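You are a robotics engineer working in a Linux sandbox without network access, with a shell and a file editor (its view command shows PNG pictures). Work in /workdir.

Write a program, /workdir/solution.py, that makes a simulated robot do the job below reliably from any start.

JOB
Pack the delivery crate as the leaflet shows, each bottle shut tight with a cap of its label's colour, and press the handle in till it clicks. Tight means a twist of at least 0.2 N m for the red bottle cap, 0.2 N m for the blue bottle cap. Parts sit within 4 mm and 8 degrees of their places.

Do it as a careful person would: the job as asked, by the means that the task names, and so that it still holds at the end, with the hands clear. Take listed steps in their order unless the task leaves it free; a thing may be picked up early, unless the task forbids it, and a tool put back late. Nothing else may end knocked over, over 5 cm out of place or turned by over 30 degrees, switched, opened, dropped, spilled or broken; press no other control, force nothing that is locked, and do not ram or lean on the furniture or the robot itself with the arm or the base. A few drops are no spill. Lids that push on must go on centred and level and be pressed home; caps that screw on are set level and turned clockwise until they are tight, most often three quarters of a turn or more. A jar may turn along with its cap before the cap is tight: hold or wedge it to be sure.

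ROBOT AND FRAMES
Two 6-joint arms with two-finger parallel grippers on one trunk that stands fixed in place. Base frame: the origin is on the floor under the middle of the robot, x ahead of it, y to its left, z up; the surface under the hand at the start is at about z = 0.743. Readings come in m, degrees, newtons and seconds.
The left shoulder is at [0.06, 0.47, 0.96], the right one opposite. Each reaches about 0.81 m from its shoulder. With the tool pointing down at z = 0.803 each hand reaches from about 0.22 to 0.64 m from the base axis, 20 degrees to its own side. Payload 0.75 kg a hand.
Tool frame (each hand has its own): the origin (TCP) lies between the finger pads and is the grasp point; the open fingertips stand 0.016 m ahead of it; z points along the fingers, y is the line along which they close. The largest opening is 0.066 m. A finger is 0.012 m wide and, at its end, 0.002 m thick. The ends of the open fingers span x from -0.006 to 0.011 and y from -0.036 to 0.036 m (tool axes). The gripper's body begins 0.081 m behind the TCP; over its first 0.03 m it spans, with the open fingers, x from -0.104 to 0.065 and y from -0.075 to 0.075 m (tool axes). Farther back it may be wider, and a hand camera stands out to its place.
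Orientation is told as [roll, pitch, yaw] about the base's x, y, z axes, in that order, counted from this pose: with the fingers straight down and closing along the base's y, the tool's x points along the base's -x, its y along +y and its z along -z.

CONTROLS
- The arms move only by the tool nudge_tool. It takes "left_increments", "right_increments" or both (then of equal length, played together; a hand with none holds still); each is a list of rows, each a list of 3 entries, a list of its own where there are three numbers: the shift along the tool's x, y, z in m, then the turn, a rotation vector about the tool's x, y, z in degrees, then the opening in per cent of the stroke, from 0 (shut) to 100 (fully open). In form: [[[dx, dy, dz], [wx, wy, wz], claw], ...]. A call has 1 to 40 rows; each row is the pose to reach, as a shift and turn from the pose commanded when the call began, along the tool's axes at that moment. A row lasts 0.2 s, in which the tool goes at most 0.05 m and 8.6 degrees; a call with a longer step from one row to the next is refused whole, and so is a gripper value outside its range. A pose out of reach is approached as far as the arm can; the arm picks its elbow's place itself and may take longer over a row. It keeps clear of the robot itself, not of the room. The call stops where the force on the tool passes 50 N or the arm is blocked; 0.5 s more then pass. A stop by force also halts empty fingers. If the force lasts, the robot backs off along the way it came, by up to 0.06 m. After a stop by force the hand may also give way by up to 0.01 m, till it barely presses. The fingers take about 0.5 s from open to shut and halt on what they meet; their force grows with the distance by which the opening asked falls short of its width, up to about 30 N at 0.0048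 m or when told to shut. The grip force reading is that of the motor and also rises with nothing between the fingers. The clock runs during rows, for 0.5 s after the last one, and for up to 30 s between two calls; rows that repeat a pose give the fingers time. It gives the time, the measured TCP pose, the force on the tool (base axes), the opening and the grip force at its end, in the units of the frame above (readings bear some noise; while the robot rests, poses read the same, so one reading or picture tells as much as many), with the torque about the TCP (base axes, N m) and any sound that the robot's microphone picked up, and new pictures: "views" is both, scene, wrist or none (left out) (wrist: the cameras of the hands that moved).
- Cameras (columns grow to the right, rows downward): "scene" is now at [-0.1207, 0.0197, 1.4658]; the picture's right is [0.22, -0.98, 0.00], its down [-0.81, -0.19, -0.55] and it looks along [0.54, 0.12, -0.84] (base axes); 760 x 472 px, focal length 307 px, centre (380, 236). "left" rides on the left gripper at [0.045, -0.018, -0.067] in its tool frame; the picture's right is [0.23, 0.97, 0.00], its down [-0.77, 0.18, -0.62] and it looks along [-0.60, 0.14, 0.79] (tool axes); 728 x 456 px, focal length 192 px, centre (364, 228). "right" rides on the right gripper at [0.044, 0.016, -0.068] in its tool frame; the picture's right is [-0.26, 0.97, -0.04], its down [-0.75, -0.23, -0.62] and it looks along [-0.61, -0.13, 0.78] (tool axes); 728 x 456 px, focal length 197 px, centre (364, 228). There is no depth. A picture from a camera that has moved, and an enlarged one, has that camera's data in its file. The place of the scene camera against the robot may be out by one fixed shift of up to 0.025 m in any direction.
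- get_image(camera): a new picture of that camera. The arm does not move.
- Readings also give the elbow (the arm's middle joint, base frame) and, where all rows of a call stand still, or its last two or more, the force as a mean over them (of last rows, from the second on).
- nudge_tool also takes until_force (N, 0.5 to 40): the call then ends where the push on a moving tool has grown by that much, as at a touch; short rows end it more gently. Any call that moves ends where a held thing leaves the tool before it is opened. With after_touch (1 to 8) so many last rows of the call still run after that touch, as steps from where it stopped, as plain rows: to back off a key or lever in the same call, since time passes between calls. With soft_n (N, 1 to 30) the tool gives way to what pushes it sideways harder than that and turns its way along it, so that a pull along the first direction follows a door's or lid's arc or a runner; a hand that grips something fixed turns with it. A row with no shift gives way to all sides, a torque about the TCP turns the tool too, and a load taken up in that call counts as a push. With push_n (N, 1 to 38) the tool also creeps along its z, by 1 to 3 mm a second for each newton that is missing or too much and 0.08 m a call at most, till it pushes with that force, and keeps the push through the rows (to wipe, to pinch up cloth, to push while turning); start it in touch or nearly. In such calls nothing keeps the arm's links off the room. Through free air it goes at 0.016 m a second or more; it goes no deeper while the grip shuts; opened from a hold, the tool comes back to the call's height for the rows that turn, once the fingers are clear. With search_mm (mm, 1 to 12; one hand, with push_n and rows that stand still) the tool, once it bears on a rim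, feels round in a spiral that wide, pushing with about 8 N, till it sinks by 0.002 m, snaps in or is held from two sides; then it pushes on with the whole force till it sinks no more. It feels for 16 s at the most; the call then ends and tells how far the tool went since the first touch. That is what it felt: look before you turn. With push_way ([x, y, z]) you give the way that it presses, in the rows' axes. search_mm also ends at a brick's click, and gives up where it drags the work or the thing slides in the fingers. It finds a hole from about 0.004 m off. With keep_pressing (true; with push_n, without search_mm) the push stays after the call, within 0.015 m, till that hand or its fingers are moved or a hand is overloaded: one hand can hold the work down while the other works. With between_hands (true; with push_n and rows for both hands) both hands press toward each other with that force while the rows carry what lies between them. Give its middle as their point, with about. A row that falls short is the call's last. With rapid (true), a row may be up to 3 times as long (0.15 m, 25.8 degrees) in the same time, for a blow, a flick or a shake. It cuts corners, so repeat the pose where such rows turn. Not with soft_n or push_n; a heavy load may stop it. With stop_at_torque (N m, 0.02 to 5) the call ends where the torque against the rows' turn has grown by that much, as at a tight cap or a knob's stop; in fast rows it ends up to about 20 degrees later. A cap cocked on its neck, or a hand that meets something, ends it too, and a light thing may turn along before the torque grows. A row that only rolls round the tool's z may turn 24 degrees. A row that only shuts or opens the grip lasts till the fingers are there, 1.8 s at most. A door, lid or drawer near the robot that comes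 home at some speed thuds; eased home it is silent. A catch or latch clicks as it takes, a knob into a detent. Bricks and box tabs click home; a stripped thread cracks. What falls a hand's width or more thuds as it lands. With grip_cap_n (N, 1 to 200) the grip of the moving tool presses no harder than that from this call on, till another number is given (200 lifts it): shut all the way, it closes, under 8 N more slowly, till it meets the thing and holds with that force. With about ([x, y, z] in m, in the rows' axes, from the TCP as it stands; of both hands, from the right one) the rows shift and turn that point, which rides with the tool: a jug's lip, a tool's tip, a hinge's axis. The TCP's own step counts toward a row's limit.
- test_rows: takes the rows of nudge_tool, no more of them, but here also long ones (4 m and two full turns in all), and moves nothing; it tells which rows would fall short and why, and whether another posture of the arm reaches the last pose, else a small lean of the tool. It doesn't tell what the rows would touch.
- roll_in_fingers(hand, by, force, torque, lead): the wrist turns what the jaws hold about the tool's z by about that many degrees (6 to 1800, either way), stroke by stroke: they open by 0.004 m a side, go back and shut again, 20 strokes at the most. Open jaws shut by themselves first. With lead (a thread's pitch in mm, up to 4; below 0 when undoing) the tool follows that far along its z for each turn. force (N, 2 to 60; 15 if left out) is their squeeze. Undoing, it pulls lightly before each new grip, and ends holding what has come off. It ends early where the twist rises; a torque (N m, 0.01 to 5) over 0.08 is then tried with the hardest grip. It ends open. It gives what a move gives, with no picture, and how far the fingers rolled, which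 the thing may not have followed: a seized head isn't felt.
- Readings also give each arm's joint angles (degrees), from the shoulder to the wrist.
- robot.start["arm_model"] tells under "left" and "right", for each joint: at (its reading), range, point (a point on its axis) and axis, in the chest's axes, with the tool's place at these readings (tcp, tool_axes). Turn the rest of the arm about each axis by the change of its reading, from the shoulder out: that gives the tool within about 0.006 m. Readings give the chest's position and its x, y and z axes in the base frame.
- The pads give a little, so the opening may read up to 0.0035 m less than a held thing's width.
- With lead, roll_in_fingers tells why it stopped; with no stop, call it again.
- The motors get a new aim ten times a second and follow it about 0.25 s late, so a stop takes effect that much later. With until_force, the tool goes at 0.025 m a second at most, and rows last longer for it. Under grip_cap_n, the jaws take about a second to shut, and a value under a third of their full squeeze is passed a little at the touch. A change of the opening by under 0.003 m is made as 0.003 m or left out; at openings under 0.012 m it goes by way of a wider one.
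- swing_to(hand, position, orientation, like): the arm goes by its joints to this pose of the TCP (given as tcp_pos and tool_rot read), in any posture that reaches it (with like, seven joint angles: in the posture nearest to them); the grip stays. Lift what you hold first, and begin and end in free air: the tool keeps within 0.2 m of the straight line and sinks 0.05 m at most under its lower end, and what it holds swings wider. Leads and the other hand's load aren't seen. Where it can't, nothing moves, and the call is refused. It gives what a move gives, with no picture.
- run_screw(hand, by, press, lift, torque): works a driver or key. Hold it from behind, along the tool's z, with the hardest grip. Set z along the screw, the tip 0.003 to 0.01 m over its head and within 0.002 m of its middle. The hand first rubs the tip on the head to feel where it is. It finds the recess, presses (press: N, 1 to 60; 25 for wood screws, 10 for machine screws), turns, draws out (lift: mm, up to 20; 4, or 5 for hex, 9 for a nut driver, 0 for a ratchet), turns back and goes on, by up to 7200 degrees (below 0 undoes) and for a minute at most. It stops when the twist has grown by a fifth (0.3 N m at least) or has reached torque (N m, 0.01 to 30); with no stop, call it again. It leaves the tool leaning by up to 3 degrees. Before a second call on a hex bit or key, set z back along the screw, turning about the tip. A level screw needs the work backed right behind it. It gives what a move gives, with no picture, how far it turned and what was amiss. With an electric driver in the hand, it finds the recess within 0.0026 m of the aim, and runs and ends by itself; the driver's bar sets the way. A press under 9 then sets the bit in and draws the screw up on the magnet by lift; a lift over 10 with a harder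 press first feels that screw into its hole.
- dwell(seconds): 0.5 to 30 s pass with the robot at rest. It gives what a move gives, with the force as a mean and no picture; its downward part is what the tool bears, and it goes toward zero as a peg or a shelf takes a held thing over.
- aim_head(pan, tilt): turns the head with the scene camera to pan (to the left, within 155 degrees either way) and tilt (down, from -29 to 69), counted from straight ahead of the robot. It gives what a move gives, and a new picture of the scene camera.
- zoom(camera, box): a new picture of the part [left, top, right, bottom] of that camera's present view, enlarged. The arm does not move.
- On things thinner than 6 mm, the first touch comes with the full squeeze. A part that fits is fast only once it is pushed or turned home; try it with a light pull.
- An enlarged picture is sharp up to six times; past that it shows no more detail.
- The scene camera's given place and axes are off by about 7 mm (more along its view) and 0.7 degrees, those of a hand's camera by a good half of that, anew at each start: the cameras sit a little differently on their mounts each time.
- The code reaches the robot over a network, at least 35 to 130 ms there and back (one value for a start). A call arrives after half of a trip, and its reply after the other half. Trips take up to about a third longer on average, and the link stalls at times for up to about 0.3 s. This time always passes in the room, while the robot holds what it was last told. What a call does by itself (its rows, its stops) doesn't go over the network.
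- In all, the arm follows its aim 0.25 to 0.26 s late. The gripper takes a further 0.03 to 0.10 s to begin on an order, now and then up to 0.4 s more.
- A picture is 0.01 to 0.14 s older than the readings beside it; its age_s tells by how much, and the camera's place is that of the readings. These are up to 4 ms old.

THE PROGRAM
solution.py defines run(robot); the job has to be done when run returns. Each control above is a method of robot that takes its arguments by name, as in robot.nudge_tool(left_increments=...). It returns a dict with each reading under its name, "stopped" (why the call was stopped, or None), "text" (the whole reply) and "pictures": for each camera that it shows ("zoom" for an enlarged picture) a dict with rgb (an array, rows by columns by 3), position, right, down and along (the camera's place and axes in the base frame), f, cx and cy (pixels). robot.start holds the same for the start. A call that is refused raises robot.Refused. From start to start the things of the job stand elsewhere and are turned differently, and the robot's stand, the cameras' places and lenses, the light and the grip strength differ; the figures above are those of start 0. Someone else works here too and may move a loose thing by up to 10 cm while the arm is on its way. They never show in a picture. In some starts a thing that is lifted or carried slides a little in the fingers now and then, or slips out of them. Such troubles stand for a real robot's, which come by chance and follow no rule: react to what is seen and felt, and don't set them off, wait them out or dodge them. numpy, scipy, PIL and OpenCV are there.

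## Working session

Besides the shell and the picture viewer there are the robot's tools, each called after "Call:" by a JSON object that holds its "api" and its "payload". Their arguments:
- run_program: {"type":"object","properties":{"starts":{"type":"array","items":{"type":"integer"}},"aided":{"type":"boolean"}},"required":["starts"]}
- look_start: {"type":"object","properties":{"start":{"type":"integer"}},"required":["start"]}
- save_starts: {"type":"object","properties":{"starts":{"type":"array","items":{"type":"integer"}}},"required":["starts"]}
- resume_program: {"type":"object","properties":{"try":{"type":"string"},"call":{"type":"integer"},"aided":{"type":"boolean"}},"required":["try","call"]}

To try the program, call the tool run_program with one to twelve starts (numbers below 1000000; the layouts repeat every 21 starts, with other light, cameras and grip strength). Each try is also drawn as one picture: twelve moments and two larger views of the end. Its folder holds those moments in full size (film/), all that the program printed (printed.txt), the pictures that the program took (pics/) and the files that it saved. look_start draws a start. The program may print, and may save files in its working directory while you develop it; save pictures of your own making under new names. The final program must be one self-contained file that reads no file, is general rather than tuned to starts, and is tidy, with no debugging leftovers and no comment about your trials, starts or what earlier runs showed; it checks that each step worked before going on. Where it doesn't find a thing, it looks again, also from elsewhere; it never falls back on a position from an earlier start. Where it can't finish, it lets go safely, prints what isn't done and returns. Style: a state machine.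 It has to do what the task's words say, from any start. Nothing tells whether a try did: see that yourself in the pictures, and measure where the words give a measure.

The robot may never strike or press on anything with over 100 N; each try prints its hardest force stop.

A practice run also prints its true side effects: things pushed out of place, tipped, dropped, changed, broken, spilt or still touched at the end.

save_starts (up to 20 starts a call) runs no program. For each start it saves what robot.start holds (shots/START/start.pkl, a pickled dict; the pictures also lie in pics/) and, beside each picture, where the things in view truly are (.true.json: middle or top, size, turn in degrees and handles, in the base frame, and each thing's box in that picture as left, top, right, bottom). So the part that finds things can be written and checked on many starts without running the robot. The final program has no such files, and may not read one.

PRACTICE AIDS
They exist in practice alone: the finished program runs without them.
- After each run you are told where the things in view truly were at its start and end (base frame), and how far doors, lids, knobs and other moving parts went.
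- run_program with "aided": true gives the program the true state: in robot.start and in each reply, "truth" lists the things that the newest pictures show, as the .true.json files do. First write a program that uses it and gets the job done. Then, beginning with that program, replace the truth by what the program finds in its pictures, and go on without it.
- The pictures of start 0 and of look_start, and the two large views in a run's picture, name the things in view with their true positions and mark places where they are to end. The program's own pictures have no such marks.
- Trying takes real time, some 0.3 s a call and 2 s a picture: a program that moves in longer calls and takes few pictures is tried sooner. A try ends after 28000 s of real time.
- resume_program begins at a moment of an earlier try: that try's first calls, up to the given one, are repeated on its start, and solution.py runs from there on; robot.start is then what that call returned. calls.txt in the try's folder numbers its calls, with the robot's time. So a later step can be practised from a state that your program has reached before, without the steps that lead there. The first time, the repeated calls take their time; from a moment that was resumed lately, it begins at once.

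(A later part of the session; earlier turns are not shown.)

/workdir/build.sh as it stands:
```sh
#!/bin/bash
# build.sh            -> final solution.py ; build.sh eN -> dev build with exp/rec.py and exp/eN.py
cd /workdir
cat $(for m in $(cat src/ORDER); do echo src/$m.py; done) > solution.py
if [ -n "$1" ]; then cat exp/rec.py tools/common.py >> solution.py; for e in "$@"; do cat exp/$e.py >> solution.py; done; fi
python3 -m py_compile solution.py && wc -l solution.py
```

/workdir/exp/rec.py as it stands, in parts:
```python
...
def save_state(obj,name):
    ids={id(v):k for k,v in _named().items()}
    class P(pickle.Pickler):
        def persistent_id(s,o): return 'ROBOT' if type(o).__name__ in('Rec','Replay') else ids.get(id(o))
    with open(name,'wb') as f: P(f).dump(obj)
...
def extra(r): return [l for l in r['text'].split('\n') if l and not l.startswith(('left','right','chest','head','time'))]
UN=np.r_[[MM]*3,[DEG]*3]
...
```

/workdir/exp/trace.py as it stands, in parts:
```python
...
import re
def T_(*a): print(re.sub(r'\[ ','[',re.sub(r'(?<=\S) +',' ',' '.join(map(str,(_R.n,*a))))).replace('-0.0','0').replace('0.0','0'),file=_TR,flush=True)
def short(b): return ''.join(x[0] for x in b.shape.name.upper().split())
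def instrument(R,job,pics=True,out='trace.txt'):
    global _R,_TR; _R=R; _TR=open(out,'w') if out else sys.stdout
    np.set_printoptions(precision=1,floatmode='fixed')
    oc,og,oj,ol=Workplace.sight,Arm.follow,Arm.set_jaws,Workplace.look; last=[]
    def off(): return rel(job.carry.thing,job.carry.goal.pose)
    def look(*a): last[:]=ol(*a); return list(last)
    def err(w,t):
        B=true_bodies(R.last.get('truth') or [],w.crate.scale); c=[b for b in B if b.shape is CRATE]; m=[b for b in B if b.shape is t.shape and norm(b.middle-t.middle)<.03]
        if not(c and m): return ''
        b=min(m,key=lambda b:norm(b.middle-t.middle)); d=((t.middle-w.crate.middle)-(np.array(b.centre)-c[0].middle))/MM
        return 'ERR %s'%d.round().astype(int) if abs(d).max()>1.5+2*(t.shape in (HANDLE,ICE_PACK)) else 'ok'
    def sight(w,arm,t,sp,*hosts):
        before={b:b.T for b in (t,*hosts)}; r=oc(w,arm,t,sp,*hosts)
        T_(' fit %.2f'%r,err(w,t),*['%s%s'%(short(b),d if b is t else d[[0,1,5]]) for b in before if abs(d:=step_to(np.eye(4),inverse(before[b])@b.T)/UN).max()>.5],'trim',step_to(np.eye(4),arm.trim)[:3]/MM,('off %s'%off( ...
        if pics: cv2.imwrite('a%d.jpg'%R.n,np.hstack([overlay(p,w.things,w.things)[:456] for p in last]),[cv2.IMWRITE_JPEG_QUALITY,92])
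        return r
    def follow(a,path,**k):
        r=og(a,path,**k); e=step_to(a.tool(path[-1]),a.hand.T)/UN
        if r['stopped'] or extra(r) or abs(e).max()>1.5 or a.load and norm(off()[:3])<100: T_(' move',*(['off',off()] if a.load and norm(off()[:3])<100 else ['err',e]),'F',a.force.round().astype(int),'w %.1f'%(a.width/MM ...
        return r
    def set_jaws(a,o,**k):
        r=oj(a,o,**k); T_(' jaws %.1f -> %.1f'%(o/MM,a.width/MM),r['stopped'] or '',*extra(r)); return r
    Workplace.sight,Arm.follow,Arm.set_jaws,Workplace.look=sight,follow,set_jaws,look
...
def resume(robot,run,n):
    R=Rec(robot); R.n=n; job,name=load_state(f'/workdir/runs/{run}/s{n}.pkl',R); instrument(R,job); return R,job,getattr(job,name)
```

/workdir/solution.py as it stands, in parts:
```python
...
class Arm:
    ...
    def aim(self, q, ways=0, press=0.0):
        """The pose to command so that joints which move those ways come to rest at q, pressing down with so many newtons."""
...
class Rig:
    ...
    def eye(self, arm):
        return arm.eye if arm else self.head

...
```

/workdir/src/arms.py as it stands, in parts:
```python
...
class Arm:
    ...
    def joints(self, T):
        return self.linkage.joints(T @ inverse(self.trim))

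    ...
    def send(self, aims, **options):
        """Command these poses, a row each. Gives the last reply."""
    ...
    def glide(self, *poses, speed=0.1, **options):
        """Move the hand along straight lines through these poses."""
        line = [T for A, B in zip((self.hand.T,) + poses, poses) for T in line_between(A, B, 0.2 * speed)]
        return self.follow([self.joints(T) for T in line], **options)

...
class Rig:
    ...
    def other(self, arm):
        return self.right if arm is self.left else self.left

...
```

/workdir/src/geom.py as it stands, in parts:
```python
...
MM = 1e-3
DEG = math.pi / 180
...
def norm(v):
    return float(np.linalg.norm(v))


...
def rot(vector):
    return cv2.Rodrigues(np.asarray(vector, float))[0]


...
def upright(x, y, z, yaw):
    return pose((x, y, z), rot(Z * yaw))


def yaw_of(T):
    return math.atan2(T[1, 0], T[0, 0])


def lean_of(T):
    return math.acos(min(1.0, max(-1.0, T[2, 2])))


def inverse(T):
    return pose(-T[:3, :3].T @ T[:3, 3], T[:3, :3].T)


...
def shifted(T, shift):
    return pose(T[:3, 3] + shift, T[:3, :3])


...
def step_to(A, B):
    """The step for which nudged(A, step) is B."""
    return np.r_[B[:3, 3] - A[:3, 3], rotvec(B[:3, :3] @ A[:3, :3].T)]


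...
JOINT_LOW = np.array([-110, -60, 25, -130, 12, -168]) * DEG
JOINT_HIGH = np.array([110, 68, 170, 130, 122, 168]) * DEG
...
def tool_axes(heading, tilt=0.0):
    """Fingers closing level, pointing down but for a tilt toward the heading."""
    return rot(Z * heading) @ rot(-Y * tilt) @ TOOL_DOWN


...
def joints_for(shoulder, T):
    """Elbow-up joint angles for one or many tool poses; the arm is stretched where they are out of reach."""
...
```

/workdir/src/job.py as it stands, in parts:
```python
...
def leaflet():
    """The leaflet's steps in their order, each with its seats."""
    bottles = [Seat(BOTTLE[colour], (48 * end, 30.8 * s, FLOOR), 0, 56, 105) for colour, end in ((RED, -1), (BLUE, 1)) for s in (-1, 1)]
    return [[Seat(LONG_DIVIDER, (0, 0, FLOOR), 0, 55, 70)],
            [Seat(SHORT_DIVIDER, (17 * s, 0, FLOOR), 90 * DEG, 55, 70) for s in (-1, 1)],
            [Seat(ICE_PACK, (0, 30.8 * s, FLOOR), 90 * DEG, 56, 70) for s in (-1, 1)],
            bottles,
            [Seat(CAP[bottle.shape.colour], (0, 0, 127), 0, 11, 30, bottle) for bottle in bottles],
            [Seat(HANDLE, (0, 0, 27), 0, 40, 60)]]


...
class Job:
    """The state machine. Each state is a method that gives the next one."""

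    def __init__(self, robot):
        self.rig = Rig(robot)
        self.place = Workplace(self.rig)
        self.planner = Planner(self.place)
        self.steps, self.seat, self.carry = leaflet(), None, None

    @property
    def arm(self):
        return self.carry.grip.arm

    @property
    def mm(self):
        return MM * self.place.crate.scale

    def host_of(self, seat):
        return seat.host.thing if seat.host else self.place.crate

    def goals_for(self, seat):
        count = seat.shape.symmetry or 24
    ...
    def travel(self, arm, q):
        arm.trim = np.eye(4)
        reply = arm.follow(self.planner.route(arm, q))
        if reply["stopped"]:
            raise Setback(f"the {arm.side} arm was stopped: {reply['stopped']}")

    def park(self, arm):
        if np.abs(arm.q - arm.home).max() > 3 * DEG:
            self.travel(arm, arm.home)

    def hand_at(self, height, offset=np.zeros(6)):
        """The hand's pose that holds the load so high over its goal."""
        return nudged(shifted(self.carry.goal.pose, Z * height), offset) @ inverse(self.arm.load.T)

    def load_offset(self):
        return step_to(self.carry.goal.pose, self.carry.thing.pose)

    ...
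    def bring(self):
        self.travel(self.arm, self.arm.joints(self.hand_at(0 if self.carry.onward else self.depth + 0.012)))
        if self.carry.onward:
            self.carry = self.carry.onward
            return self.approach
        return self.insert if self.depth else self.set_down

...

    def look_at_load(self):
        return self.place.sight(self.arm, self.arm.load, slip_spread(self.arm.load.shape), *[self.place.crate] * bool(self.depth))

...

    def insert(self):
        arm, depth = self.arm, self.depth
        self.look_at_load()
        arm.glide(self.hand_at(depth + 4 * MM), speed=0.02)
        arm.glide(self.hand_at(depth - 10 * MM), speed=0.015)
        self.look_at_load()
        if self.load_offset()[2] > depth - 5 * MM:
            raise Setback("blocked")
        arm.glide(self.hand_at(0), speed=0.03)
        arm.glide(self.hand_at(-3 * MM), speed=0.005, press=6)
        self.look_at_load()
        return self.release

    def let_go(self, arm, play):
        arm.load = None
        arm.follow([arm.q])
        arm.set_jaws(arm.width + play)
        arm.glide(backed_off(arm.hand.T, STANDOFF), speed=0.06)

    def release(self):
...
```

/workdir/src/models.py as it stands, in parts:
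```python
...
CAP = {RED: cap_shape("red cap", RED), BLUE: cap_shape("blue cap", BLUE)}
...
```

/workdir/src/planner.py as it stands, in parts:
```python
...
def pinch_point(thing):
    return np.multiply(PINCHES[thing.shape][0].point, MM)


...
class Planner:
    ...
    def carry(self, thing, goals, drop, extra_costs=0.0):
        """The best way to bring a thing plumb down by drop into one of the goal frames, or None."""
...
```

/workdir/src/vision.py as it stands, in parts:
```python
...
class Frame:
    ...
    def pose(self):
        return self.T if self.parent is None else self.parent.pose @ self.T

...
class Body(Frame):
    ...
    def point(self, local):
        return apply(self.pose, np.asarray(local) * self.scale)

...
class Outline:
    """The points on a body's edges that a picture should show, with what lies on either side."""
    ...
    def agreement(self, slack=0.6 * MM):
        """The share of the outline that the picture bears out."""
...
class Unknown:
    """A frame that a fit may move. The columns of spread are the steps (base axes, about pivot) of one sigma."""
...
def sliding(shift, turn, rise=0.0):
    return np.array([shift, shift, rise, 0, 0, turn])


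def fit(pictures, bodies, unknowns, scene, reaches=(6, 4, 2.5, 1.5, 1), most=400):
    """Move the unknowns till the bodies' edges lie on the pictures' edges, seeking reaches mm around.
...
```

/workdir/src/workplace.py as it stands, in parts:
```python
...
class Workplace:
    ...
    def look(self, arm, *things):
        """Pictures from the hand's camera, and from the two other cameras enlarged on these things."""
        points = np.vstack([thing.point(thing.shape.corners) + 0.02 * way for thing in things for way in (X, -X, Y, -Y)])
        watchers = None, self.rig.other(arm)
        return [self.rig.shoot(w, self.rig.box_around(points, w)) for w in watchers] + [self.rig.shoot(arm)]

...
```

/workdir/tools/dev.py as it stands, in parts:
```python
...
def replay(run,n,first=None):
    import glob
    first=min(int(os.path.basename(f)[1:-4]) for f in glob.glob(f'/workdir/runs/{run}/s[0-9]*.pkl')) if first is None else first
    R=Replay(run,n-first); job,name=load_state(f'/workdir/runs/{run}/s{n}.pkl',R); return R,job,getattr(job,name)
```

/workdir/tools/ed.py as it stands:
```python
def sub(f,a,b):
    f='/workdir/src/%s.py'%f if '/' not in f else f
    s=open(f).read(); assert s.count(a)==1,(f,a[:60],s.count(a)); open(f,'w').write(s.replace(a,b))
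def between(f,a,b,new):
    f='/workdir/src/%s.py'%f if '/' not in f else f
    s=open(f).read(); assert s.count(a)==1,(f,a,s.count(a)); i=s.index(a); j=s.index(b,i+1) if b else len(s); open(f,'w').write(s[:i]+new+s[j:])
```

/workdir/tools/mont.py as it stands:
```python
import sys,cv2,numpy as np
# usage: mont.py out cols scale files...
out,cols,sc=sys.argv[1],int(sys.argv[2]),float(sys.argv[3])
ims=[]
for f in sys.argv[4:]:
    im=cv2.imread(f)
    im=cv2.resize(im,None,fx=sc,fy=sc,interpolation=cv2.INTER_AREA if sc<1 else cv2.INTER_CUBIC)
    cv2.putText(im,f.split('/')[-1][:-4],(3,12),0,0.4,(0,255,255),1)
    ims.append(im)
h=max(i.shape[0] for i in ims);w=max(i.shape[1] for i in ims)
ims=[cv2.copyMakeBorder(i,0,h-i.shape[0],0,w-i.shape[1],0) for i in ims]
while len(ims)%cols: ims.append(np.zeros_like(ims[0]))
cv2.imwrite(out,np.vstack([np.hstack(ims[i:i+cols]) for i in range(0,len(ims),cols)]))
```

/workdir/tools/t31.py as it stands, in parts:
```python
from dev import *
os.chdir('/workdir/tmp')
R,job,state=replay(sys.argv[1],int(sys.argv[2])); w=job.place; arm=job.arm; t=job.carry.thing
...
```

```bash
cd /workdir && export OMP_NUM_THREADS=1 OPENBLAS_NUM_THREADS=1 && cat > tools/t32.py <<'E'
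from dev import *
os.chdir('/workdir/tmp')
R,job,state=replay('016_start15',119); w=job.place; arm=job.arm; t=job.carry.thing
for k in (119,123,125,126,127,128,129):
    print(k,R.L[k][0],[(x['centre'],x['yaw'],x['tilt']) for x in R.L[k][2].get('truth') or [] if 'crate' in x['name']])
R.n=125
P=w.look(arm,t,w.crate)
def rep():
    for p in P: print('  ',[(short(b),o.length,round(o.agreement(),2)) for b in w.things if (o:=Outline(b,p,w.things,300)).length>30])
rep(); c=w.crate; T0=c.T
for pics in (P[:1],P[1:2],P[:2]):
  c.T=T0; fit(pics,[c],[Unknown(c,sliding(2*MM,1*DEG))],w.things,(4,2,1,1),200); print(step_to(np.eye(4),inverse(T0)@c.T)/UN); rep()
E
cd tools && python3 t32.py
```

```text
119 nudge_tool []
123 get_image []
125 nudge_tool []
126 dwell []
127 zoom []
128 zoom []
129 get_image []
   [('C', 811, 0.73), ('IP', 101, 1.0), ('BB', 154, 0.91), ('RB', 133, 0.89), ('RC', 71, 0.91), ('BC', 44, 1.0), ('H', 79, 1.0), ('LD', 162, 0.56), ('SD', 86, 0.1), ('SD', 64, 0.99)]
   [('C', 254, 0.41), ('BB', 89, 0.54), ('RB', 138, 0.61), ('SD', 73, 0.46)]
   [('C', 563, 0.54), ('IP', 213, 0.53), ('BB', 108, 0.18), ('RC', 65, 0.41), ('H', 169, 0.1), ('LD', 168, 0.42), ('SD', 116, 0.86)]
[-0.34  2.05  0.    0.    0.   -0.23]
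   [('C', 812, 0.91), ('IP', 101, 1.0), ('BB', 154, 0.91), ('RB', 133, 0.89), ('RC', 71, 0.91), ('BC', 44, 1.0), ('H', 79, 1.0), ('LD', 160, 0.88), ('SD', 87, 0.1), ('SD', 64, 0.99)]
   [('C', 270, 0.42), ('BB', 89, 0.54), ('RB', 138, 0.61), ('SD', 74, 0.45)]
   [('C', 568, 0.59), ('IP', 213, 0.53), ('BB', 108, 0.18), ('RC', 65, 0.41), ('H', 169, 0.1), ('LD', 170, 0.85), ('SD', 118, 0.83)]
[2.1  0.89 0.   0.   0.   0.53]
   [('C', 818, 0.39), ('IP', 101, 1.0), ('BB', 154, 0.91), ('RB', 133, 0.89), ('RC', 71, 0.91), ('BC', 44, 1.0), ('H', 79, 1.0), ('LD', 163, 0.7), ('SD', 86, 0.1), ('SD', 64, 0.99)]
   [('C', 237, 0.66), ('BB', 89, 0.54), ('RB', 138, 0.61), ('SD', 74, 0.45)]
   [('C', 551, 0.41), ('IP', 213, 0.53), ('BB', 108, 0.18), ('RC', 65, 0.41), ('H', 169, 0.1), ('LD', 175, 0.67), ('SD', 117, 0.86)]
[-0.24  1.61  0.    0.    0.   -0.17]
   [('C', 808, 0.94), ('IP', 101, 1.0), ('BB', 154, 0.91), ('RB', 133, 0.89), ('RC', 71, 0.91), ('BC', 44, 1.0), ('H', 79, 1.0), ('LD', 162, 0.92), ('SD', 87, 0.1), ('SD', 64, 0.99)]
   [('C', 262, 0.44), ('BB', 89, 0.54), ('RB', 138, 0.61), ('SD', 74, 0.46)]
   [('C', 564, 0.62), ('IP', 213, 0.53), ('BB', 108, 0.18), ('RC', 65, 0.41), ('H', 169, 0.1), ('LD', 168, 0.87), ('SD', 118, 0.82)]
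```

```bash
cd /workdir && cat >> exp/trace.py <<'E'
def refresh(job):
    for arm in job.rig.arms:
        inward=-np.sign(arm.shoulder[1]); arm.home=joints_for(arm.shoulder, pose(arm.shoulder + (0.28, 0.08 * inward, 0.13), tool_axes(60 * DEG * inward, 42 * DEG)))
    for seat in job.steps[3]:
        if seat.thing: seat.thing.T=upright(*np.multiply(seat.at,job.mm),round(yaw_of(seat.thing.T)/(90*DEG))*90*DEG)
def tr(R,name,near=None):
    c=[x for x in R.last.get('truth') or [] if name in x['name']]
    if near is not None and c: c=[min(c,key=lambda x:norm(np.subtract(x['centre'],near)))]
    return [(x['centre'],x['yaw'],x['tilt']) for x in c]
E
cat > exp/e12.py <<'E'
def run(robot):
    R,job,state=resume(robot,'016_start3',396); refresh(job); arm=job.arm; cap=arm.load
    job.park(job.rig.other(arm))
    job.look_at_load()
    arm.glide(job.hand_at(.032),speed=.05)
    arm.glide(job.hand_at(.014),speed=.02)
    for z in (.008,.004,0): arm.glide(job.hand_at(z),speed=.01)
    job.look_at_load()
    T_([x for x in R.truth if 'blue bottle cap' in x['name'] and x['centre'][2]>.8])
    c=job.carry.goal.pose[:3,3]; T0=job.hand_at(job.load_offset()[2]); T_('q',arm.q/DEG)
    def turned(a,dz=0): return pose(c+Z*dz,rot(-Z*a*DEG))@pose(-c)@T0
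    a=0
    while True:
        a+=15; q=arm.joints(turned(a))
        if (q<JOINT_LOW).any() or (q>JOINT_HIGH).any() or abs(q-arm.q).max()>1: break
        dz=arm.hand.T[2,3]-T0[2,3]
        arm.send([arm.aim(arm.joints(turned(b,dz)),np.sign(q-arm.q),3) for b in (a-10,a-5,a)])
        T_(a,job.load_offset()/UN,'F',arm.force.round(),'Mz %.2f tool %.2f'%(arm.moment[2],arm.moment@arm.hand.T[:3,2]),'w %.1f'%(arm.width/MM),*extra(R.last))
        if abs(arm.moment@arm.hand.T[:3,2])>.5: break
    job.look_at_load()
    T_([x for x in R.truth if 'blue bottle cap' in x['name'] and x['centre'][2]>.8])
    job.release(); save_state((job,'tighten'),'s%d.pkl'%R.n)
E
./build.sh trace e12
```

```text
1919 solution.py
```

Call:
{"api": "resume_program", "payload": {"try": "016_start3", "call": 396, "aided": true}}

```text
start 3: the program ran to its end; ended at 460 s after 27 calls; force stops 0; side effects: none; picture: runs/017_start3/film.png
truly, at the start (base frame, m): long divider middle [0.355, 0.293, 0.77], turned 79.0 degrees; short divider middle [0.316, 0.301, 0.77], turned 79.0 degrees; ice pack middle [0.47, 0.313, 0.787], turned -149.0 degrees; short divider middle [0.278, 0.309, 0.77], turned -101.0 degrees; ice pack middle [0.527, 0.448, 0.787], turned 4.0 degrees; black coffee bottle middle [0.463, -0.052, 0.808], turned -69.0 degrees; black coffee bottle middle [0.615, -0.177, 0.808], turned 80.0 degrees; milk coffee bottle middle [0.309, 0.004, 0.808], turned -90.0 degrees; milk coffee bottle middle [0.595, 0.062, 0.808], turned 12.0 degrees; red bottle cap middle [0.246, -0.008, 0.748], turned -90.0 degrees; red bottle cap middle [0.252, 0.063, 0.748], turned -83.0 degrees; blue bottle cap middle [0.266, 0.194, 0.748], turned -89.0 degrees; blue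 bottle cap middle [0.406, 0.389, 0.748], turned -165.0 degrees; carrying handle middle [0.312, -0.161, 0.75], turned -92.0 degrees; slotted stand middle [0.316, 0.301, 0.75], turned -101.0 degrees; delivery crate middle [0.46, 0.152, 0.772], turned -43.0 degrees
truly, at the end (base frame, m): long divider middle [0.46, 0.152, 0.774], turned 137.0 degrees; short divider middle [0.472, 0.141, 0.774], turned 48.0 degrees; ice pack middle [0.481, 0.176, 0.797], turned -42.0 degrees; ice pack middle [0.439, 0.129, 0.797], turned 138.0 degrees; black coffee bottle middle [0.444, 0.207, 0.818], turned 48.0 degrees; black coffee bottle middle [0.404, 0.162, 0.818], turned 138.0 degrees; milk coffee bottle middle [0.516, 0.142, 0.818], turned -44.0 degrees; milk coffee bottle middle [0.475, 0.097, 0.818], turned 47.0 degrees; red bottle cap middle [0.246, -0.008, 0.748], turned -90.0 degrees; red bottle cap middle [0.252, 0.063, 0.748], turned -83.0 degrees; blue bottle cap middle [0.266, 0.194, 0.748], turned -89.0 degrees; blue bottle cap middle [0.516, 0.142, 0.884], turned 17.0 degrees; carrying handle middle [0.312, -0.161, 0.75], turned -92.0 degrees; delivery crate middle [0.46, 0.152, 0.772], turned -42.0 degrees; leaflet middle [0.752, 0.102, 0.874], turned -90.0 degrees; slotted stand middle [0.315, 0.302, 0.75], turned -101.0 degrees
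```

```bash
cd /workdir && cat runs/017*/trace.txt; ls runs/017*/
```

```text
401 fit 0.86 ERR [-1 0 -3] C[0.3 0.5 0.3] trim [-0.7 -0.3 1.9] off [1.8 0.4 19.1 0.3 -0.2 0.3]
402 move off [0.5 -0.4 28.8 -0.3 0 0.2] F [-3 2 -2] w 34.1 
403 move off [0 0.2 16.1 0 0.1 0] F [0 -1 2] w 34.1 
404 move off [0.3 -0.2 7.8 0 0.1 0.1] F [1 0 2] w 34.1 
405 move off [0.2 0 3.8 0.1 0 0] F [1 -1 1] w 34.1 
406 move off [0.4 -0.4 0.2 0 0.1 -0.1] F [2 0 2] w 34.1 
410 fit 0.92 ERR [0 -1 -2] trim [-0.9 -0.2 1.5] off [0.5 -0.2 -0.8 0 -0.1 0]
410 [{'name': 'blue bottle cap', 'centre': [0.515, 0.143, 0.885], 'size': [035, 035, 017], 'yaw': 48.0, 'tilt': 1, 'foot_top_z': [0.877, 0.894]}]
410 q [-39.1 42.3 56.6 8.9 77.0 122.8]
411 15 [-1.6 -1.2 -2.0 0 -0.1 -14.5] F [5.0 -4.0 2.0] Mz 08 tool 09 w 34.1
412 30 [-2.0 -1.5 -2.1 0 -0.1 -29.8] F [4.0 -5.0 2.0] Mz 07 tool -0.10 w 34.1
416 fit 0.94 ok BC[-0.5 -0.3 0.7 -1.6 1.1 0.1] trim [-1.2 0.1 0.3] off [3.2 0.6 0.1 -0.9 1.5 -29.8]
416 [{'name': 'blue bottle cap', 'centre': [0.513, 0.14, 0.885], 'size': [035, 035, 017], 'yaw': 18.0, 'tilt': 2, 'foot_top_z': [0.875, 0.894]}]
418 jaws 46.0 -> 46.0 
423 fit 0.96 ok BC[-2.0 -1.9 -0.3 0 0 0] trim [-1.3 -0.5 1.2] off [0.6 -0.1 -0.2 0 0 -29.8]
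a401.jpg
a410.jpg
a416.jpg
a423.jpg
calls.txt
film
film.png
log.pkl
pics
printed.txt
s423.pkl
solution.py
trace.txt
```

```bash
cd /workdir && tail -2 runs/017_start3/calls.txt | cut -c1-200; PYTHONPATH=tools python3 - <<'E'
from ed import *
sub('exp/trace.py',""".replace('-0.0','0').replace('0.0','0'),file""",""".replace('-0.0 ','0 ').replace(' 0.0 ',' 0 ').replace('[0.0 ','[0 '),file""")
E
cat > exp/e13.py <<'E'
def run(robot):
    R,job,state=resume(robot,'017_start3',423); cap=job.seat.thing
    cap.T=upright(0,0,127*job.mm,0)
    arm,turns=job.planner.stroke(cap); T_(arm.side,len(turns),180-lean_of(turns[0])/DEG)
    arm.opening=.05; P=lambda k,dz=0: pose(cap.point(pinch_point(cap))+Z*dz)@turns[k]
    job.travel(arm,arm.joints(P(0,.025)))
    for stroke in range(4):
        job.place.sight(arm,cap,sliding(1*MM,0,2*MM),job.place.crate)
        T_(tr(R,'blue bottle cap',cap.middle),'z',cap.T[2,3]/job.mm)
        arm.glide(P(0),speed=.03); arm.set_jaws(0,grip_cap_n=16); T_('grip',R.last[arm.side+'_grasp_force'])
        done=False
        for k in range(2,len(turns),2):
            arm.follow([arm.joints(P(j)) for j in (k-1,k)])
            m=-arm.moment@arm.hand.T[:3,2]
            T_(k*10,step_to(P(k),arm.hand.T)/UN,'F',arm.force.round(),'Mz %.2f tool %.2f'%(arm.moment[2],m),'w %.1f'%(arm.width/MM),*extra(R.last))
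            if m>.3: done=True; break
        arm.set_jaws(.05); arm.glide(P(k,.025),speed=.06)
        if done: break
        arm.follow([arm.joints(P(j,.025)) for j in range(k,-1,-1)]); T_('free Mz %.2f tool %.2f'%(arm.moment[2],-arm.moment@arm.hand.T[:3,2]))
    job.place.sight(arm,cap,sliding(1*MM,0,2*MM),job.place.crate); T_(tr(R,'blue bottle cap',cap.middle),'z',cap.T[2,3]/job.mm)
    save_state((job,'plan'),'s%d.pkl'%R.n)
E
./build.sh trace e13
```

```text
422 460.3 s zoom
423 460.3 s get_image
1918 solution.py
```

Call:
{"api": "resume_program", "payload": {"try": "017_start3", "call": 423, "aided": true}}

```text
start 3: the program ran to its end; ended at 541 s after 54 calls; force stops 0; side effects: the hand isn't clear of crate blue1 cap; picture: runs/018_start3/film.png
truly, at the start (base frame, m): long divider middle [0.355, 0.293, 0.77], turned 79.0 degrees; short divider middle [0.316, 0.301, 0.77], turned 79.0 degrees; ice pack middle [0.47, 0.313, 0.787], turned -149.0 degrees; short divider middle [0.278, 0.309, 0.77], turned -101.0 degrees; ice pack middle [0.527, 0.448, 0.787], turned 4.0 degrees; black coffee bottle middle [0.463, -0.052, 0.808], turned -69.0 degrees; black coffee bottle middle [0.615, -0.177, 0.808], turned 80.0 degrees; milk coffee bottle middle [0.309, 0.004, 0.808], turned -90.0 degrees; milk coffee bottle middle [0.595, 0.062, 0.808], turned 12.0 degrees; red bottle cap middle [0.246, -0.008, 0.748], turned -90.0 degrees; red bottle cap middle [0.252, 0.063, 0.748], turned -83.0 degrees; blue bottle cap middle [0.266, 0.194, 0.748], turned -89.0 degrees; blue bottle cap middle [0.406, 0.389, 0.748], turned -165.0 degrees; carrying handle middle [0.312, -0.161, 0.75], turned -92.0 degrees; slotted stand middle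 [0.316, 0.301, 0.75], turned -101.0 degrees; delivery crate middle [0.46, 0.152, 0.772], turned -43.0 degrees
truly, at the end (base frame, m): long divider middle [0.46, 0.152, 0.774], turned 137.0 degrees; short divider middle [0.472, 0.141, 0.774], turned 48.0 degrees; ice pack middle [0.481, 0.176, 0.797], turned -42.0 degrees; short divider middle [0.448, 0.164, 0.774], turned 48.0 degrees; ice pack middle [0.439, 0.129, 0.797], turned 138.0 degrees; black coffee bottle middle [0.444, 0.207, 0.818], turned 48.0 degrees; black coffee bottle middle [0.404, 0.162, 0.818], turned 138.0 degrees; milk coffee bottle middle [0.515, 0.143, 0.818], turned -46.0 degrees; milk coffee bottle middle [0.475, 0.097, 0.818], turned 47.0 degrees; red bottle cap middle [0.246, -0.008, 0.748], turned -90.0 degrees; red bottle cap middle [0.252, 0.063, 0.748], turned -83.0 degrees; blue bottle cap middle [0.266, 0.194, 0.748], turned -89.0 degrees; blue bottle cap middle [0.515, 0.143, 0.881], turned -12.0 degrees; carrying handle middle [0.312, -0.161, 0.75], turned -92.0 degrees; delivery crate middle [0.46, 0.152, 0.772], turned -42.0 degrees; leaflet middle [0.752, 0.102, 0.874], turned -90.0 degrees
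```

```bash
cd /workdir && cat runs/018*/trace.txt
```

```text
423 left 19 0.0
429 fit 0.98 ok BC[-0.5 -0.1 -1.1 0 0.0 0.0] trim [-0.3 0 0.2] off [-0.2 0.5 -1.1 0 0.0 -75.0]
429 [([0.516, 0.142, 0.884], 17.0, 0)] z 125.93231887124396
431 jaws 0 -> 34.0 
431 grip 16.1
432 move err [-0.1 0.5 -1.7 0.1 0 0.4] F [-5 4 -2] w 34.0 
432 20 [-0.1 0.5 -1.7 0.1 0 0.4] F [-5.0 4.0 -2.0] Mz 0.07 tool 0.07 w 34.0
433 move err [0.7 0 -1.7 0.2 0.3 0.5] F [-3 1 2] w 33.9 
433 40 [0.7 0 -1.7 0.2 0.3 0.5] F [-3.0 1.0 2.0] Mz 0.05 tool 0.05 w 33.9
434 move err [0.2 0.5 -1.9 0.2 0.1 0.5] F [-2 1 -2] w 33.9 
434 60 [0.2 0.5 -1.9 0.2 0.1 0.5] F [-2.0 1.0 -2.0] Mz 0.08 tool 0.08 w 33.9
435 80 [-0.4 0.5 -1.4 0 0.1 0.4] F [-2.0 1.0 -3.0] Mz 0.09 tool 0.09 w 33.9
436 move err [-0.2 -0.1 -2.1 0 0.1 0.5] F [-3 2 -3] w 33.9 
436 100 [-0.2 -0.1 -2.1 0 0.1 0.5] F [-3.0 2.0 -3.0] Mz 0.09 tool 0.09 w 33.9
437 move err [-0.6 0.1 -1.6 0 0.2 0.5] F [2 -1 -4] w 33.9 
437 120 [-0.6 0.1 -1.6 0 0.2 0.5] F [2.0 -1.0 -4.0] Mz 0.11 tool 0.11 w 33.9
438 move err [-1.7 1.4 -2.3 0 0.0 0.5] F [9 -6 -2] w 33.9 
438 140 [-1.7 1.4 -2.3 0 0.0 0.5] F [9.0 -6.0 -2.0] Mz 0.10 tool 0.10 w 33.9
439 move err [-1.4 1.8 -2.2 0.2 0 0.5] F [5 -5 -3] w 33.9 
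439 160 [-1.4 1.8 -2.2 0.2 0 0.5] F [5.0 -5.0 -3.0] Mz 0.06 tool 0.06 w 33.9
440 move err [-0.5 1.7 -2.7 0.2 0 0.5] F [7 -5 -2] w 33.9 
440 180 [-0.5 1.7 -2.7 0.2 0 0.5] F [7.0 -5.0 -2.0] Mz 0.09 tool 0.09 w 33.9
441 jaws 50.0 -> 49.9 
444 free Mz -0.06 tool -0.06
448 fit 0.97 ok BC[0.4 0 -1.6 0 0.0 0.0] trim [-0.3 0 0.3] off [-0.2 0.1 -2.7 0 0.0 -75.0]
448 [([0.515, 0.143, 0.882], -163.0, 0)] z 124.29958702987724
450 jaws 0 -> 34.1 
450 grip 13.9
451 move err [0.1 1.4 -3.2 0.2 0.3 0.5] F [-5 5 -5] w 34.1 
451 20 [0.1 1.4 -3.2 0.2 0.3 0.5] F [-5.0 5.0 -5.0] Mz 0.08 tool 0.08 w 34.1
452 move err [-0.4 1.1 -3.3 0.2 0.1 0.4] F [-5 4 -4] w 34.1 
452 40 [-0.4 1.1 -3.3 0.2 0.1 0.4] F [-5.0 4.0 -4.0] Mz 0.08 tool 0.08 w 34.1
453 move err [0.6 0.7 -4.7 0.2 0.2 0.5] F [-1 2 0] w 34.0 
453 60 [0.6 0.7 -4.7 0.2 0.2 0.5] F [-1.0 2.0 -0.0] Mz 0.07 tool 0.07 w 34.0
454 move err [0.2 0.4 -4.9 0 0 0.4] F [4 -3 3] w 33.9 
454 80 [0.2 0.4 -4.9 0 0 0.4] F [4.0 -3.0 3.0] Mz 0.10 tool 0.10 w 33.9
455 move err [-0.9 0.9 -4.6 0.1 0.2 0.5] F [0 0 -3] w 34.0 
455 100 [-0.9 0.9 -4.6 0.1 0.2 0.5] F [0 0 -3.0] Mz 0.14 tool 0.14 w 34.0
456 move err [-1.2 0.5 -4.8 0.3 0.1 0.4] F [-6 5 -4] w 33.9 
456 120 [-1.2 0.5 -4.8 0.3 0.1 0.4] F [-6.0 5.0 -4.0] Mz 0.06 tool 0.06 w 33.9
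457 move err [-0.7 0.9 -3.7 0.3 0.2 0.5] F [7 -6 -4] w 33.9 
457 140 [-0.7 0.9 -3.7 0.3 0.2 0.5] F [7.0 -6.0 -4.0] Mz 0.09 tool 0.09 w 33.9
458 move err [-0.3 1.3 -5.1 0.2 0.2 0.2] F [6 -4 -4] w 34.0 
458 160 [-0.3 1.3 -5.1 0.2 0.2 0.2] F [6.0 -4.0 -4.0] Mz 0.12 tool 0.12 w 34.0
459 move err [0.1 1.6 -5.3 0.2 0.1 0.3] F [6 -5 -2] w 33.9 
459 180 [0.1 1.6 -5.3 0.2 0.1 0.3] F [6.0 -5.0 -2.0] Mz 0.08 tool 0.08 w 33.9
460 jaws 50.0 -> 49.9 
461 move err [-0.7 1.3 -5.0 0.3 0.2 0.1] F [-5 3 -2] w 49.9 
463 free Mz -0.07 tool -0.07
467 fit 0.99 ok BC[0.4 0.1 -1.3 0 0.0 0.0] trim [-0.5 0.2 0.5] off [0.1 -0.2 -4.0 0 0.0 -75.0]
467 [([0.515, 0.143, 0.881], 17.0, 0)] z 123.01900189406304
469 jaws 0 -> 34.0 
469 grip 15.4
470 move err [0.6 0.8 -2.2 0.3 0.2 0.9] F [-5 5 -4] w 34.0 
470 20 [0.6 0.8 -2.2 0.3 0.2 0.9] F [-5.0 5.0 -4.0] Mz 0.28 tool 0.28 w 34.0
471 move err [0.7 1.4 -2.4 0.1 -0.1 0.7] F [-1 2 -1] w 34.5 
471 40 [0.7 1.4 -2.4 0.1 -0.1 0.7] F [-1.0 2.0 -1.0] Mz 0.34 tool 0.34 w 34.5
472 jaws 50.0 -> 50.5 
473 move err [0 -0.4 3.4 -0.1 -0.3 0.1] F [-1 1 -1] w 50.5 
477 fit 0.98 ok trim [-0.3 0.4 0.7] off [0.1 -0.2 -3.9 0 0.0 -75.0]
477 [([0.515, 0.143, 0.881], -12.0, 0)] z 123.08648485409529
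```

```bash
cd /workdir
PYTHONPATH=tools python3 - <<'E'
from ed import *
between('src/job.py','    def insert(self):','    def let_go(','''    def foot_height(self):
        """How high the highest corner of the load's foot is over the goal."""
        load = self.carry.thing
        foot = load.shape.corners[load.shape.corners[:, 2] < load.shape.low[2] + 1 * MM]
        return load.point(foot)[:, 2].max() - self.carry.goal.pose[2, 3]

    def enter(self):
        """Bring the load's foot past the rim of its seat, feeling around if it comes down on the rim."""
        arm, depth = self.arm, self.depth
        self.look_at_load()
        for height in (10, 3, -7):
            arm.glide(self.hand_at(depth + height * MM), speed=0.015)
        for radius in (1, 2, 3, 4):
            if self.load_offset()[2] > depth - 4 * MM:
                circle = [rot(Z * angle * DEG) @ X * radius * MM for angle in range(0, 361, 30)]
                arm.follow([arm.joints(shifted(self.hand_at(depth - 7 * MM), shift)) for shift in circle])
        self.look_at_load()
        if self.foot_height() < depth - 3.5 * MM:
            return self.sink
        arm.glide(self.hand_at(self.hover), speed=0.04)
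        return self.enter

    def sink(self):
        arm = self.arm
        arm.glide(self.hand_at(0), speed=0.03)
        arm.glide(self.hand_at(-3 * MM), speed=0.005, press=6)
        self.look_at_load()
        return self.release

''')
sub('src/job.py','self.hand_at(0 if self.carry.onward else self.depth + 0.012)','self.hand_at(0 if self.carry.onward else self.hover)')
sub('src/job.py','return self.insert if self.depth else self.set_down','return self.enter if self.depth else self.set_down')
sub('src/job.py','''    def look_at_load(self):''','''    @property
    def hover(self):
        return self.depth + 16 * MM

    def look_at_load(self):''')
sub('src/job.py','0, 55, 70)],','0, 56, 72)],'); sub('src/job.py','90 * DEG, 55, 70)','90 * DEG, 56, 72)'); sub('src/job.py','90 * DEG, 56, 70)','90 * DEG, 56, 72)')
E
cat tools/ed.py
cat > exp/e14.py <<'E'
def run(robot):
    Job.insert=Job.enter
    R,job,state=resume(robot,'016_start15',119); refresh(job); arm=job.arm; job.seat.depth=56
    job.park(job.rig.other(arm))
    ha=Job.hand_at; bias=np.zeros(6)
    Job.hand_at=lambda s,h: ha(s,h,np.kron(np.eye(2),s.carry.goal.pose[:3,:3])@bias*UN)
    for b in ((0,0,0),(0,0,0),(0,1,0),(0,-1,0),(0,2,0),(1.5,0,0),(-1.5,-1.5,0),(0,0,.8)):
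        bias[[0,1,5]]=b; T_('BIAS',b)
        arm.glide(job.hand_at(job.hover),speed=.04)
        T_('->',job.enter().__name__,'%.1f'%(job.foot_height()/MM))
E
./build.sh trace e14
```

```text
def sub(f,a,b):
    f='/workdir/src/%s.py'%f if '/' not in f else f
    s=open(f).read(); assert s.count(a)==1,(f,a[:60],s.count(a)); open(f,'w').write(s.replace(a,b))
def between(f,a,b,new):
    f='/workdir/src/%s.py'%f if '/' not in f else f
    s=open(f).read(); assert s.count(a)==1,(f,a,s.count(a)); i=s.index(a); j=s.index(b,i+1) if b else len(s); open(f,'w').write(s[:i]+new+s[j:])
1927 solution.py
```

Call:
{"api": "resume_program", "payload": {"try": "016_start15", "call": 119, "aided": true}}

```text
start 15: the program ran to its end; ended at 262 s after 104 calls; force stops 0; side effects: crate short1 is still touched; picture: runs/019_start15/film.png
truly, at the start (base frame, m): long divider middle [0.41, 0.238, 0.761], turned 88.0 degrees; short divider middle [0.371, 0.239, 0.761], turned 88.0 degrees; ice pack middle [0.539, -0.348, 0.778], turned -9.0 degrees; short divider middle [0.35, 0.234, 0.761], turned 87.0 degrees; ice pack middle [0.627, 0.14, 0.778], turned -99.0 degrees; black coffee bottle middle [0.667, -0.078, 0.799], turned 154.0 degrees; black coffee bottle middle [0.541, 0.283, 0.799], turned -87.0 degrees; milk coffee bottle middle [0.544, -0.231, 0.799], turned 58.0 degrees; milk coffee bottle middle [0.386, -0.125, 0.799], turned -148.0 degrees; red bottle cap middle [0.565, 0.165, 0.739], turned -8.0 degrees; red bottle cap middle [0.336, 0.112, 0.739], turned 114.0 degrees; blue bottle cap middle [0.379, 0.034, 0.739], turned -123.0 degrees; blue bottle cap middle [0.327, -0.026, 0.739], turned 20.0 degrees; carrying handle middle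 [0.363, -0.281, 0.74], turned -96.0 degrees; delivery crate middle [0.516, 0.005, 0.763], turned -127.0 degrees; slotted stand middle [0.371, 0.239, 0.74], turned -92.0 degrees
truly, at the end (base frame, m):
```

```bash
cd /workdir && cat runs/019*/trace.txt
```

```text
120 BIAS (0, 0, 0)
121 move off [-0.1 1.0 69.5 0.1 0.1 0.2] F [0 0 -2] w 4.7 
125 fit 0.92 SD[-0.5 0 -0.8 0 1.0 0.0] trim [0.8 -1.2 -0.7] off [0.5 0 69.3 -0.1 0.6 0.3]
126 move off [0.1 -0.2 64.9 -0.1 0.2 -0.1] F [6 -6 0] w 4.7 
127 move off [-0.7 0.4 57.6 -0.1 0 -0.0] F [0 -2 2] w 4.7 
128 move off [-0.4 0.1 47.7 -0.2 0 -0.0] F [1 0 1] w 4.7 
132 fit 0.91 trim [0.8 -1.5 -0.8] off [0 0 48.0 -0.1 0 -0.0]
132 -> sink 48.0
132 BIAS (0, 0, 0)
133 move off [-0.6 0.3 69.5 0.1 0 0.1] F [0 0 -2] w 4.7 
137 fit 0.91 trim [0.9 -1.5 -0.9] off [0.5 0.5 71.4 0.1 -0.2 0.1]
138 move off [-0.6 0.4 63.9 0.1 0.1 -0.0] F [0 -1 2] w 4.7 
139 move off [-0.1 0.4 57.1 0.2 0 -0.1] F [0 -1 1] w 4.7 
140 move off [0.4 0.5 50.9 0.1 -0.3 0.1] F [-1 0 5] w 4.7 
144 fit 0.89 C[-0.3 1.0 -0.1] trim [0.8 -1.9 -1.1] off [0.4 -0.2 51.2 0.1 -1.0 0.2]
145 move off [-1.5 -0.7 69.0 0.1 0.2 0.0] F [-1 0 -2] w 4.7 
145 -> enter 69.2
145 BIAS (0, 1, 0)
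146 move off [-0.2 0 71.4 -0.1 0.1 -0.0] F [-1 0 -1] w 4.7 
150 fit 0.92 SD[0.3 0 0.4 0 -0.6 -0.0] C[0.2 -0.8 0.1] trim [0.7 -1.4 -0.7] off [1.4 1.0 71.7 0 -0.6 0.0]
151 move off [1.4 1.4 67.4 0 -0.4 -0.0] F [-1 2 0] w 4.7 
152 move off [-0.2 1.3 56.7 0.1 0 -0.1] F [1 -1 1] w 4.7 
153 move off [1.0 0.2 51.6 0.1 -0.3 -0.1] F [-1 1 4] w 4.7 
154 move off [-0.3 0.4 49.1 0 0.2 -0.1] F [1 -2 -1] w 4.7 
158 fit 0.89 SD[1.6 0 1.1 0 -2.4 -0.0] C[-0.3 0.7 -0.4] trim [0.7 -1.6 -0.7] off [0.7 0.4 50.5 0 -2.2 0.3]
159 move off [-1.3 0.8 70.0 0.3 0 -0.1] F [-5 6 0] w 4.7 
159 -> enter 70.0
159 BIAS (0, -1, 0)
160 move off [0 -1.0 70.7 0.3 0 -0.1] F [-5 5 0] w 4.7 
164 fit 0.92 trim [0.9 -1.6 -1.0] off [0.1 -0.7 70.9 0.3 0 -0.1]
165 move off [-0.1 -2.1 63.7 0 0 -0.2] F [1 -1 1] w 4.7 
166 move off [-0.8 -2.0 56.7 0.1 0.2 -0.2] F [1 -2 1] w 4.7 
167 move off [-1.5 -0.4 46.0 0.2 0.4 0.1] F [0 0 1] w 4.7 
171 fit 0.91 trim [0.8 -1.7 -0.8] off [-0.6 -0.1 46.1 0.2 0.2 0.2]
171 -> sink 46.2
171 BIAS (0, 2, 0)
172 move off [-0.6 2.0 69.3 0.2 -0.1 -0.0] F [-1 1 -3] w 4.7 
176 fit 0.91 trim [0.9 -1.4 -0.8] off [-0.1 2.9 70.0 0.3 -0.3 0.0]
177 move off [1.1 2.2 66.2 0.1 0 0.0] F [-4 5 1] w 4.7 
178 move off [-0.4 1.6 57.2 -0.1 0.1 0.0] F [0 -1 1] w 4.7 
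179 move off [0 0.5 50.2 -0.3 -0.1 -0.1] F [-4 3 6] w 4.7 
183 fit 0.91 SD[1.3 0 0.7 0 -1.8 -0.0] C[-0.2 0.6 -0.1] trim [1.1 -1.7 -0.7] off [0.9 0.1 50.7 -0.3 -2.0 0.0]
184 move off [0 1.7 70.1 0.1 0.1 0.1] F [-5 6 0] w 4.7 
184 -> enter 70.2
184 BIAS (1.5, 0, 0)
185 move off [1.2 1.3 69.9 -0.1 0.2 0.1] F [-5 5 -1] w 4.7 
189 fit 0.93 SD[0.2 0 0.2 0 -0.5 -0.0] trim [0.8 -1.3 -0.7] off [2.3 1.5 70.4 -0.1 -0.4 0.1]
190 move off [1.4 0.1 64.7 0 0 0.0] F [-4 3 0] w 4.7 
191 move off [0.6 -0.1 57.8 0 0.2 0.0] F [1 0 1] w 4.7 
192 move off [0.1 0 43.8 0.1 0.4 0.0] F [1 -1 2] w 4.7 
196 fit 0.90 trim [1.1 -1.6 -0.7] off [0.6 0.2 43.9 0.1 0.3 0.0]
196 -> sink 44.2
196 BIAS (-1.5, -1.5, 0)
197 move off [-1.5 -0.9 69.5 0 0.4 0.1] F [0 0 -3] w 4.7 
201 fit 0.93 trim [0.7 -1.7 -0.8] off [-0.9 -1.4 70.6 0 0.2 -0.0]
202 move off [-1.2 -2.3 65.8 -0.1 -0.1 -0.1] F [6 -7 -1] w 4.7 
203 move off [-1.6 -1.5 57.5 -0.1 0.1 -0.1] F [1 -1 1] w 4.7 
204 move off [-1.4 -0.8 48.0 0 -0.1 -0.1] F [1 0 1] w 4.7 
208 fit 0.92 trim [0.8 -1.8 -0.7] off [-1.1 -0.5 48.1 0.1 -0.3 -0.1]
208 -> sink 48.4
208 BIAS (0, 0, 0.8)
209 move off [-0.5 0 69.9 0 -0.1 0.8] F [-1 0 -1] w 4.7 
213 fit 0.94 C[-0.2 -1.0 0.1] trim [0.8 -1.4 -0.9] off [0.8 0.4 70.8 0.1 -0.2 0.8]
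214 move off [-0.5 0.4 64.3 0 0 0.7] F [1 -1 1] w 4.7 
215 move off [-0.3 0.4 56.6 0 0.1 0.6] F [0 0 2] w 4.7 
216 move off [0.8 -0.2 51.6 0 -0.2 0.7] F [-1 1 5] w 4.7 
217 move off [1.2 -0.4 51.3 0 -0.2 0.9] F [4 -4 1] w 4.7 
218 move off [1.3 -0.6 50.8 0 -0.1 0.7] F [4 -4 2] w 4.7 
222 fit 0.92 SD[0.7 0 0.3 0 -1.2 -0.0] C[-0.1 1.4 0.0] trim [0.8 -1.5 -0.8] off [0.7 -0.3 51.0 0.1 -1.4 0.7]
223 move off [0.1 -0.7 70.0 -0.1 -0.1 0.6] F [-6 6 0] w 4.7 
223 -> enter 70.2
```

```bash
cd /workdir && python3 - <<'E'
import json,glob,numpy as np,collections
S=np.array([1.,1.057,0.93,0.972,0.936,1.027,0.94,0.954,1.02,1.007,1.021,0.953,0.908,0.915,0.941,0.968,0.915,0.924,0.93,1.051,0.926])*1.024
D=collections.defaultdict(list)
for s in range(21):
    for f in glob.glob(f'shots/{s}/pics/*scene*.true.json'):
        j=json.load(open(f)); j=j if isinstance(j,list) else j.get('things',j)
        for t in j: D[t['name']].append(np.array(t['size'])/S[s]*1000)
for k,v in D.items(): print(k,np.mean(v,0).round(2),np.std(v,0).round(2))
E
python3 tools/mont.py tmp/e6.png 1 0.9 runs/019_start15/a183.jpg runs/019_start15/a196.jpg
```

```text
long divider [157.78   6.08  49.95] [0.26 0.28 0.31]
short divider [123.76   6.08  49.95] [0.27 0.28 0.31]
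ice pack [25.55 53.46 95.8 ] [0.3  0.27 0.26]
black coffee bottle [ 53.84  53.84 137.67] [0.32 0.32 0.27]
milk coffee bottle [ 53.84  53.84 137.67] [0.32 0.32 0.27]
red bottle cap [35.47 35.47 16.94] [0.27 0.27 0.28]
blue bottle cap [35.47 35.47 16.94] [0.27 0.27 0.28]
carrying handle [192.04  19.97 174.56] [0.28 0.3  0.36]
delivery crate [201.81 139.6   65.77] [0.34 0.27 0.32]
slotted stand [ 79.88 103.72  19.99] [0.31 0.31 0.29]
gold drip filter [73.4  73.4  55.75] [0. 0. 0.]
red drip filter [73.4  73.4  55.75] [0. 0. 0.]
```

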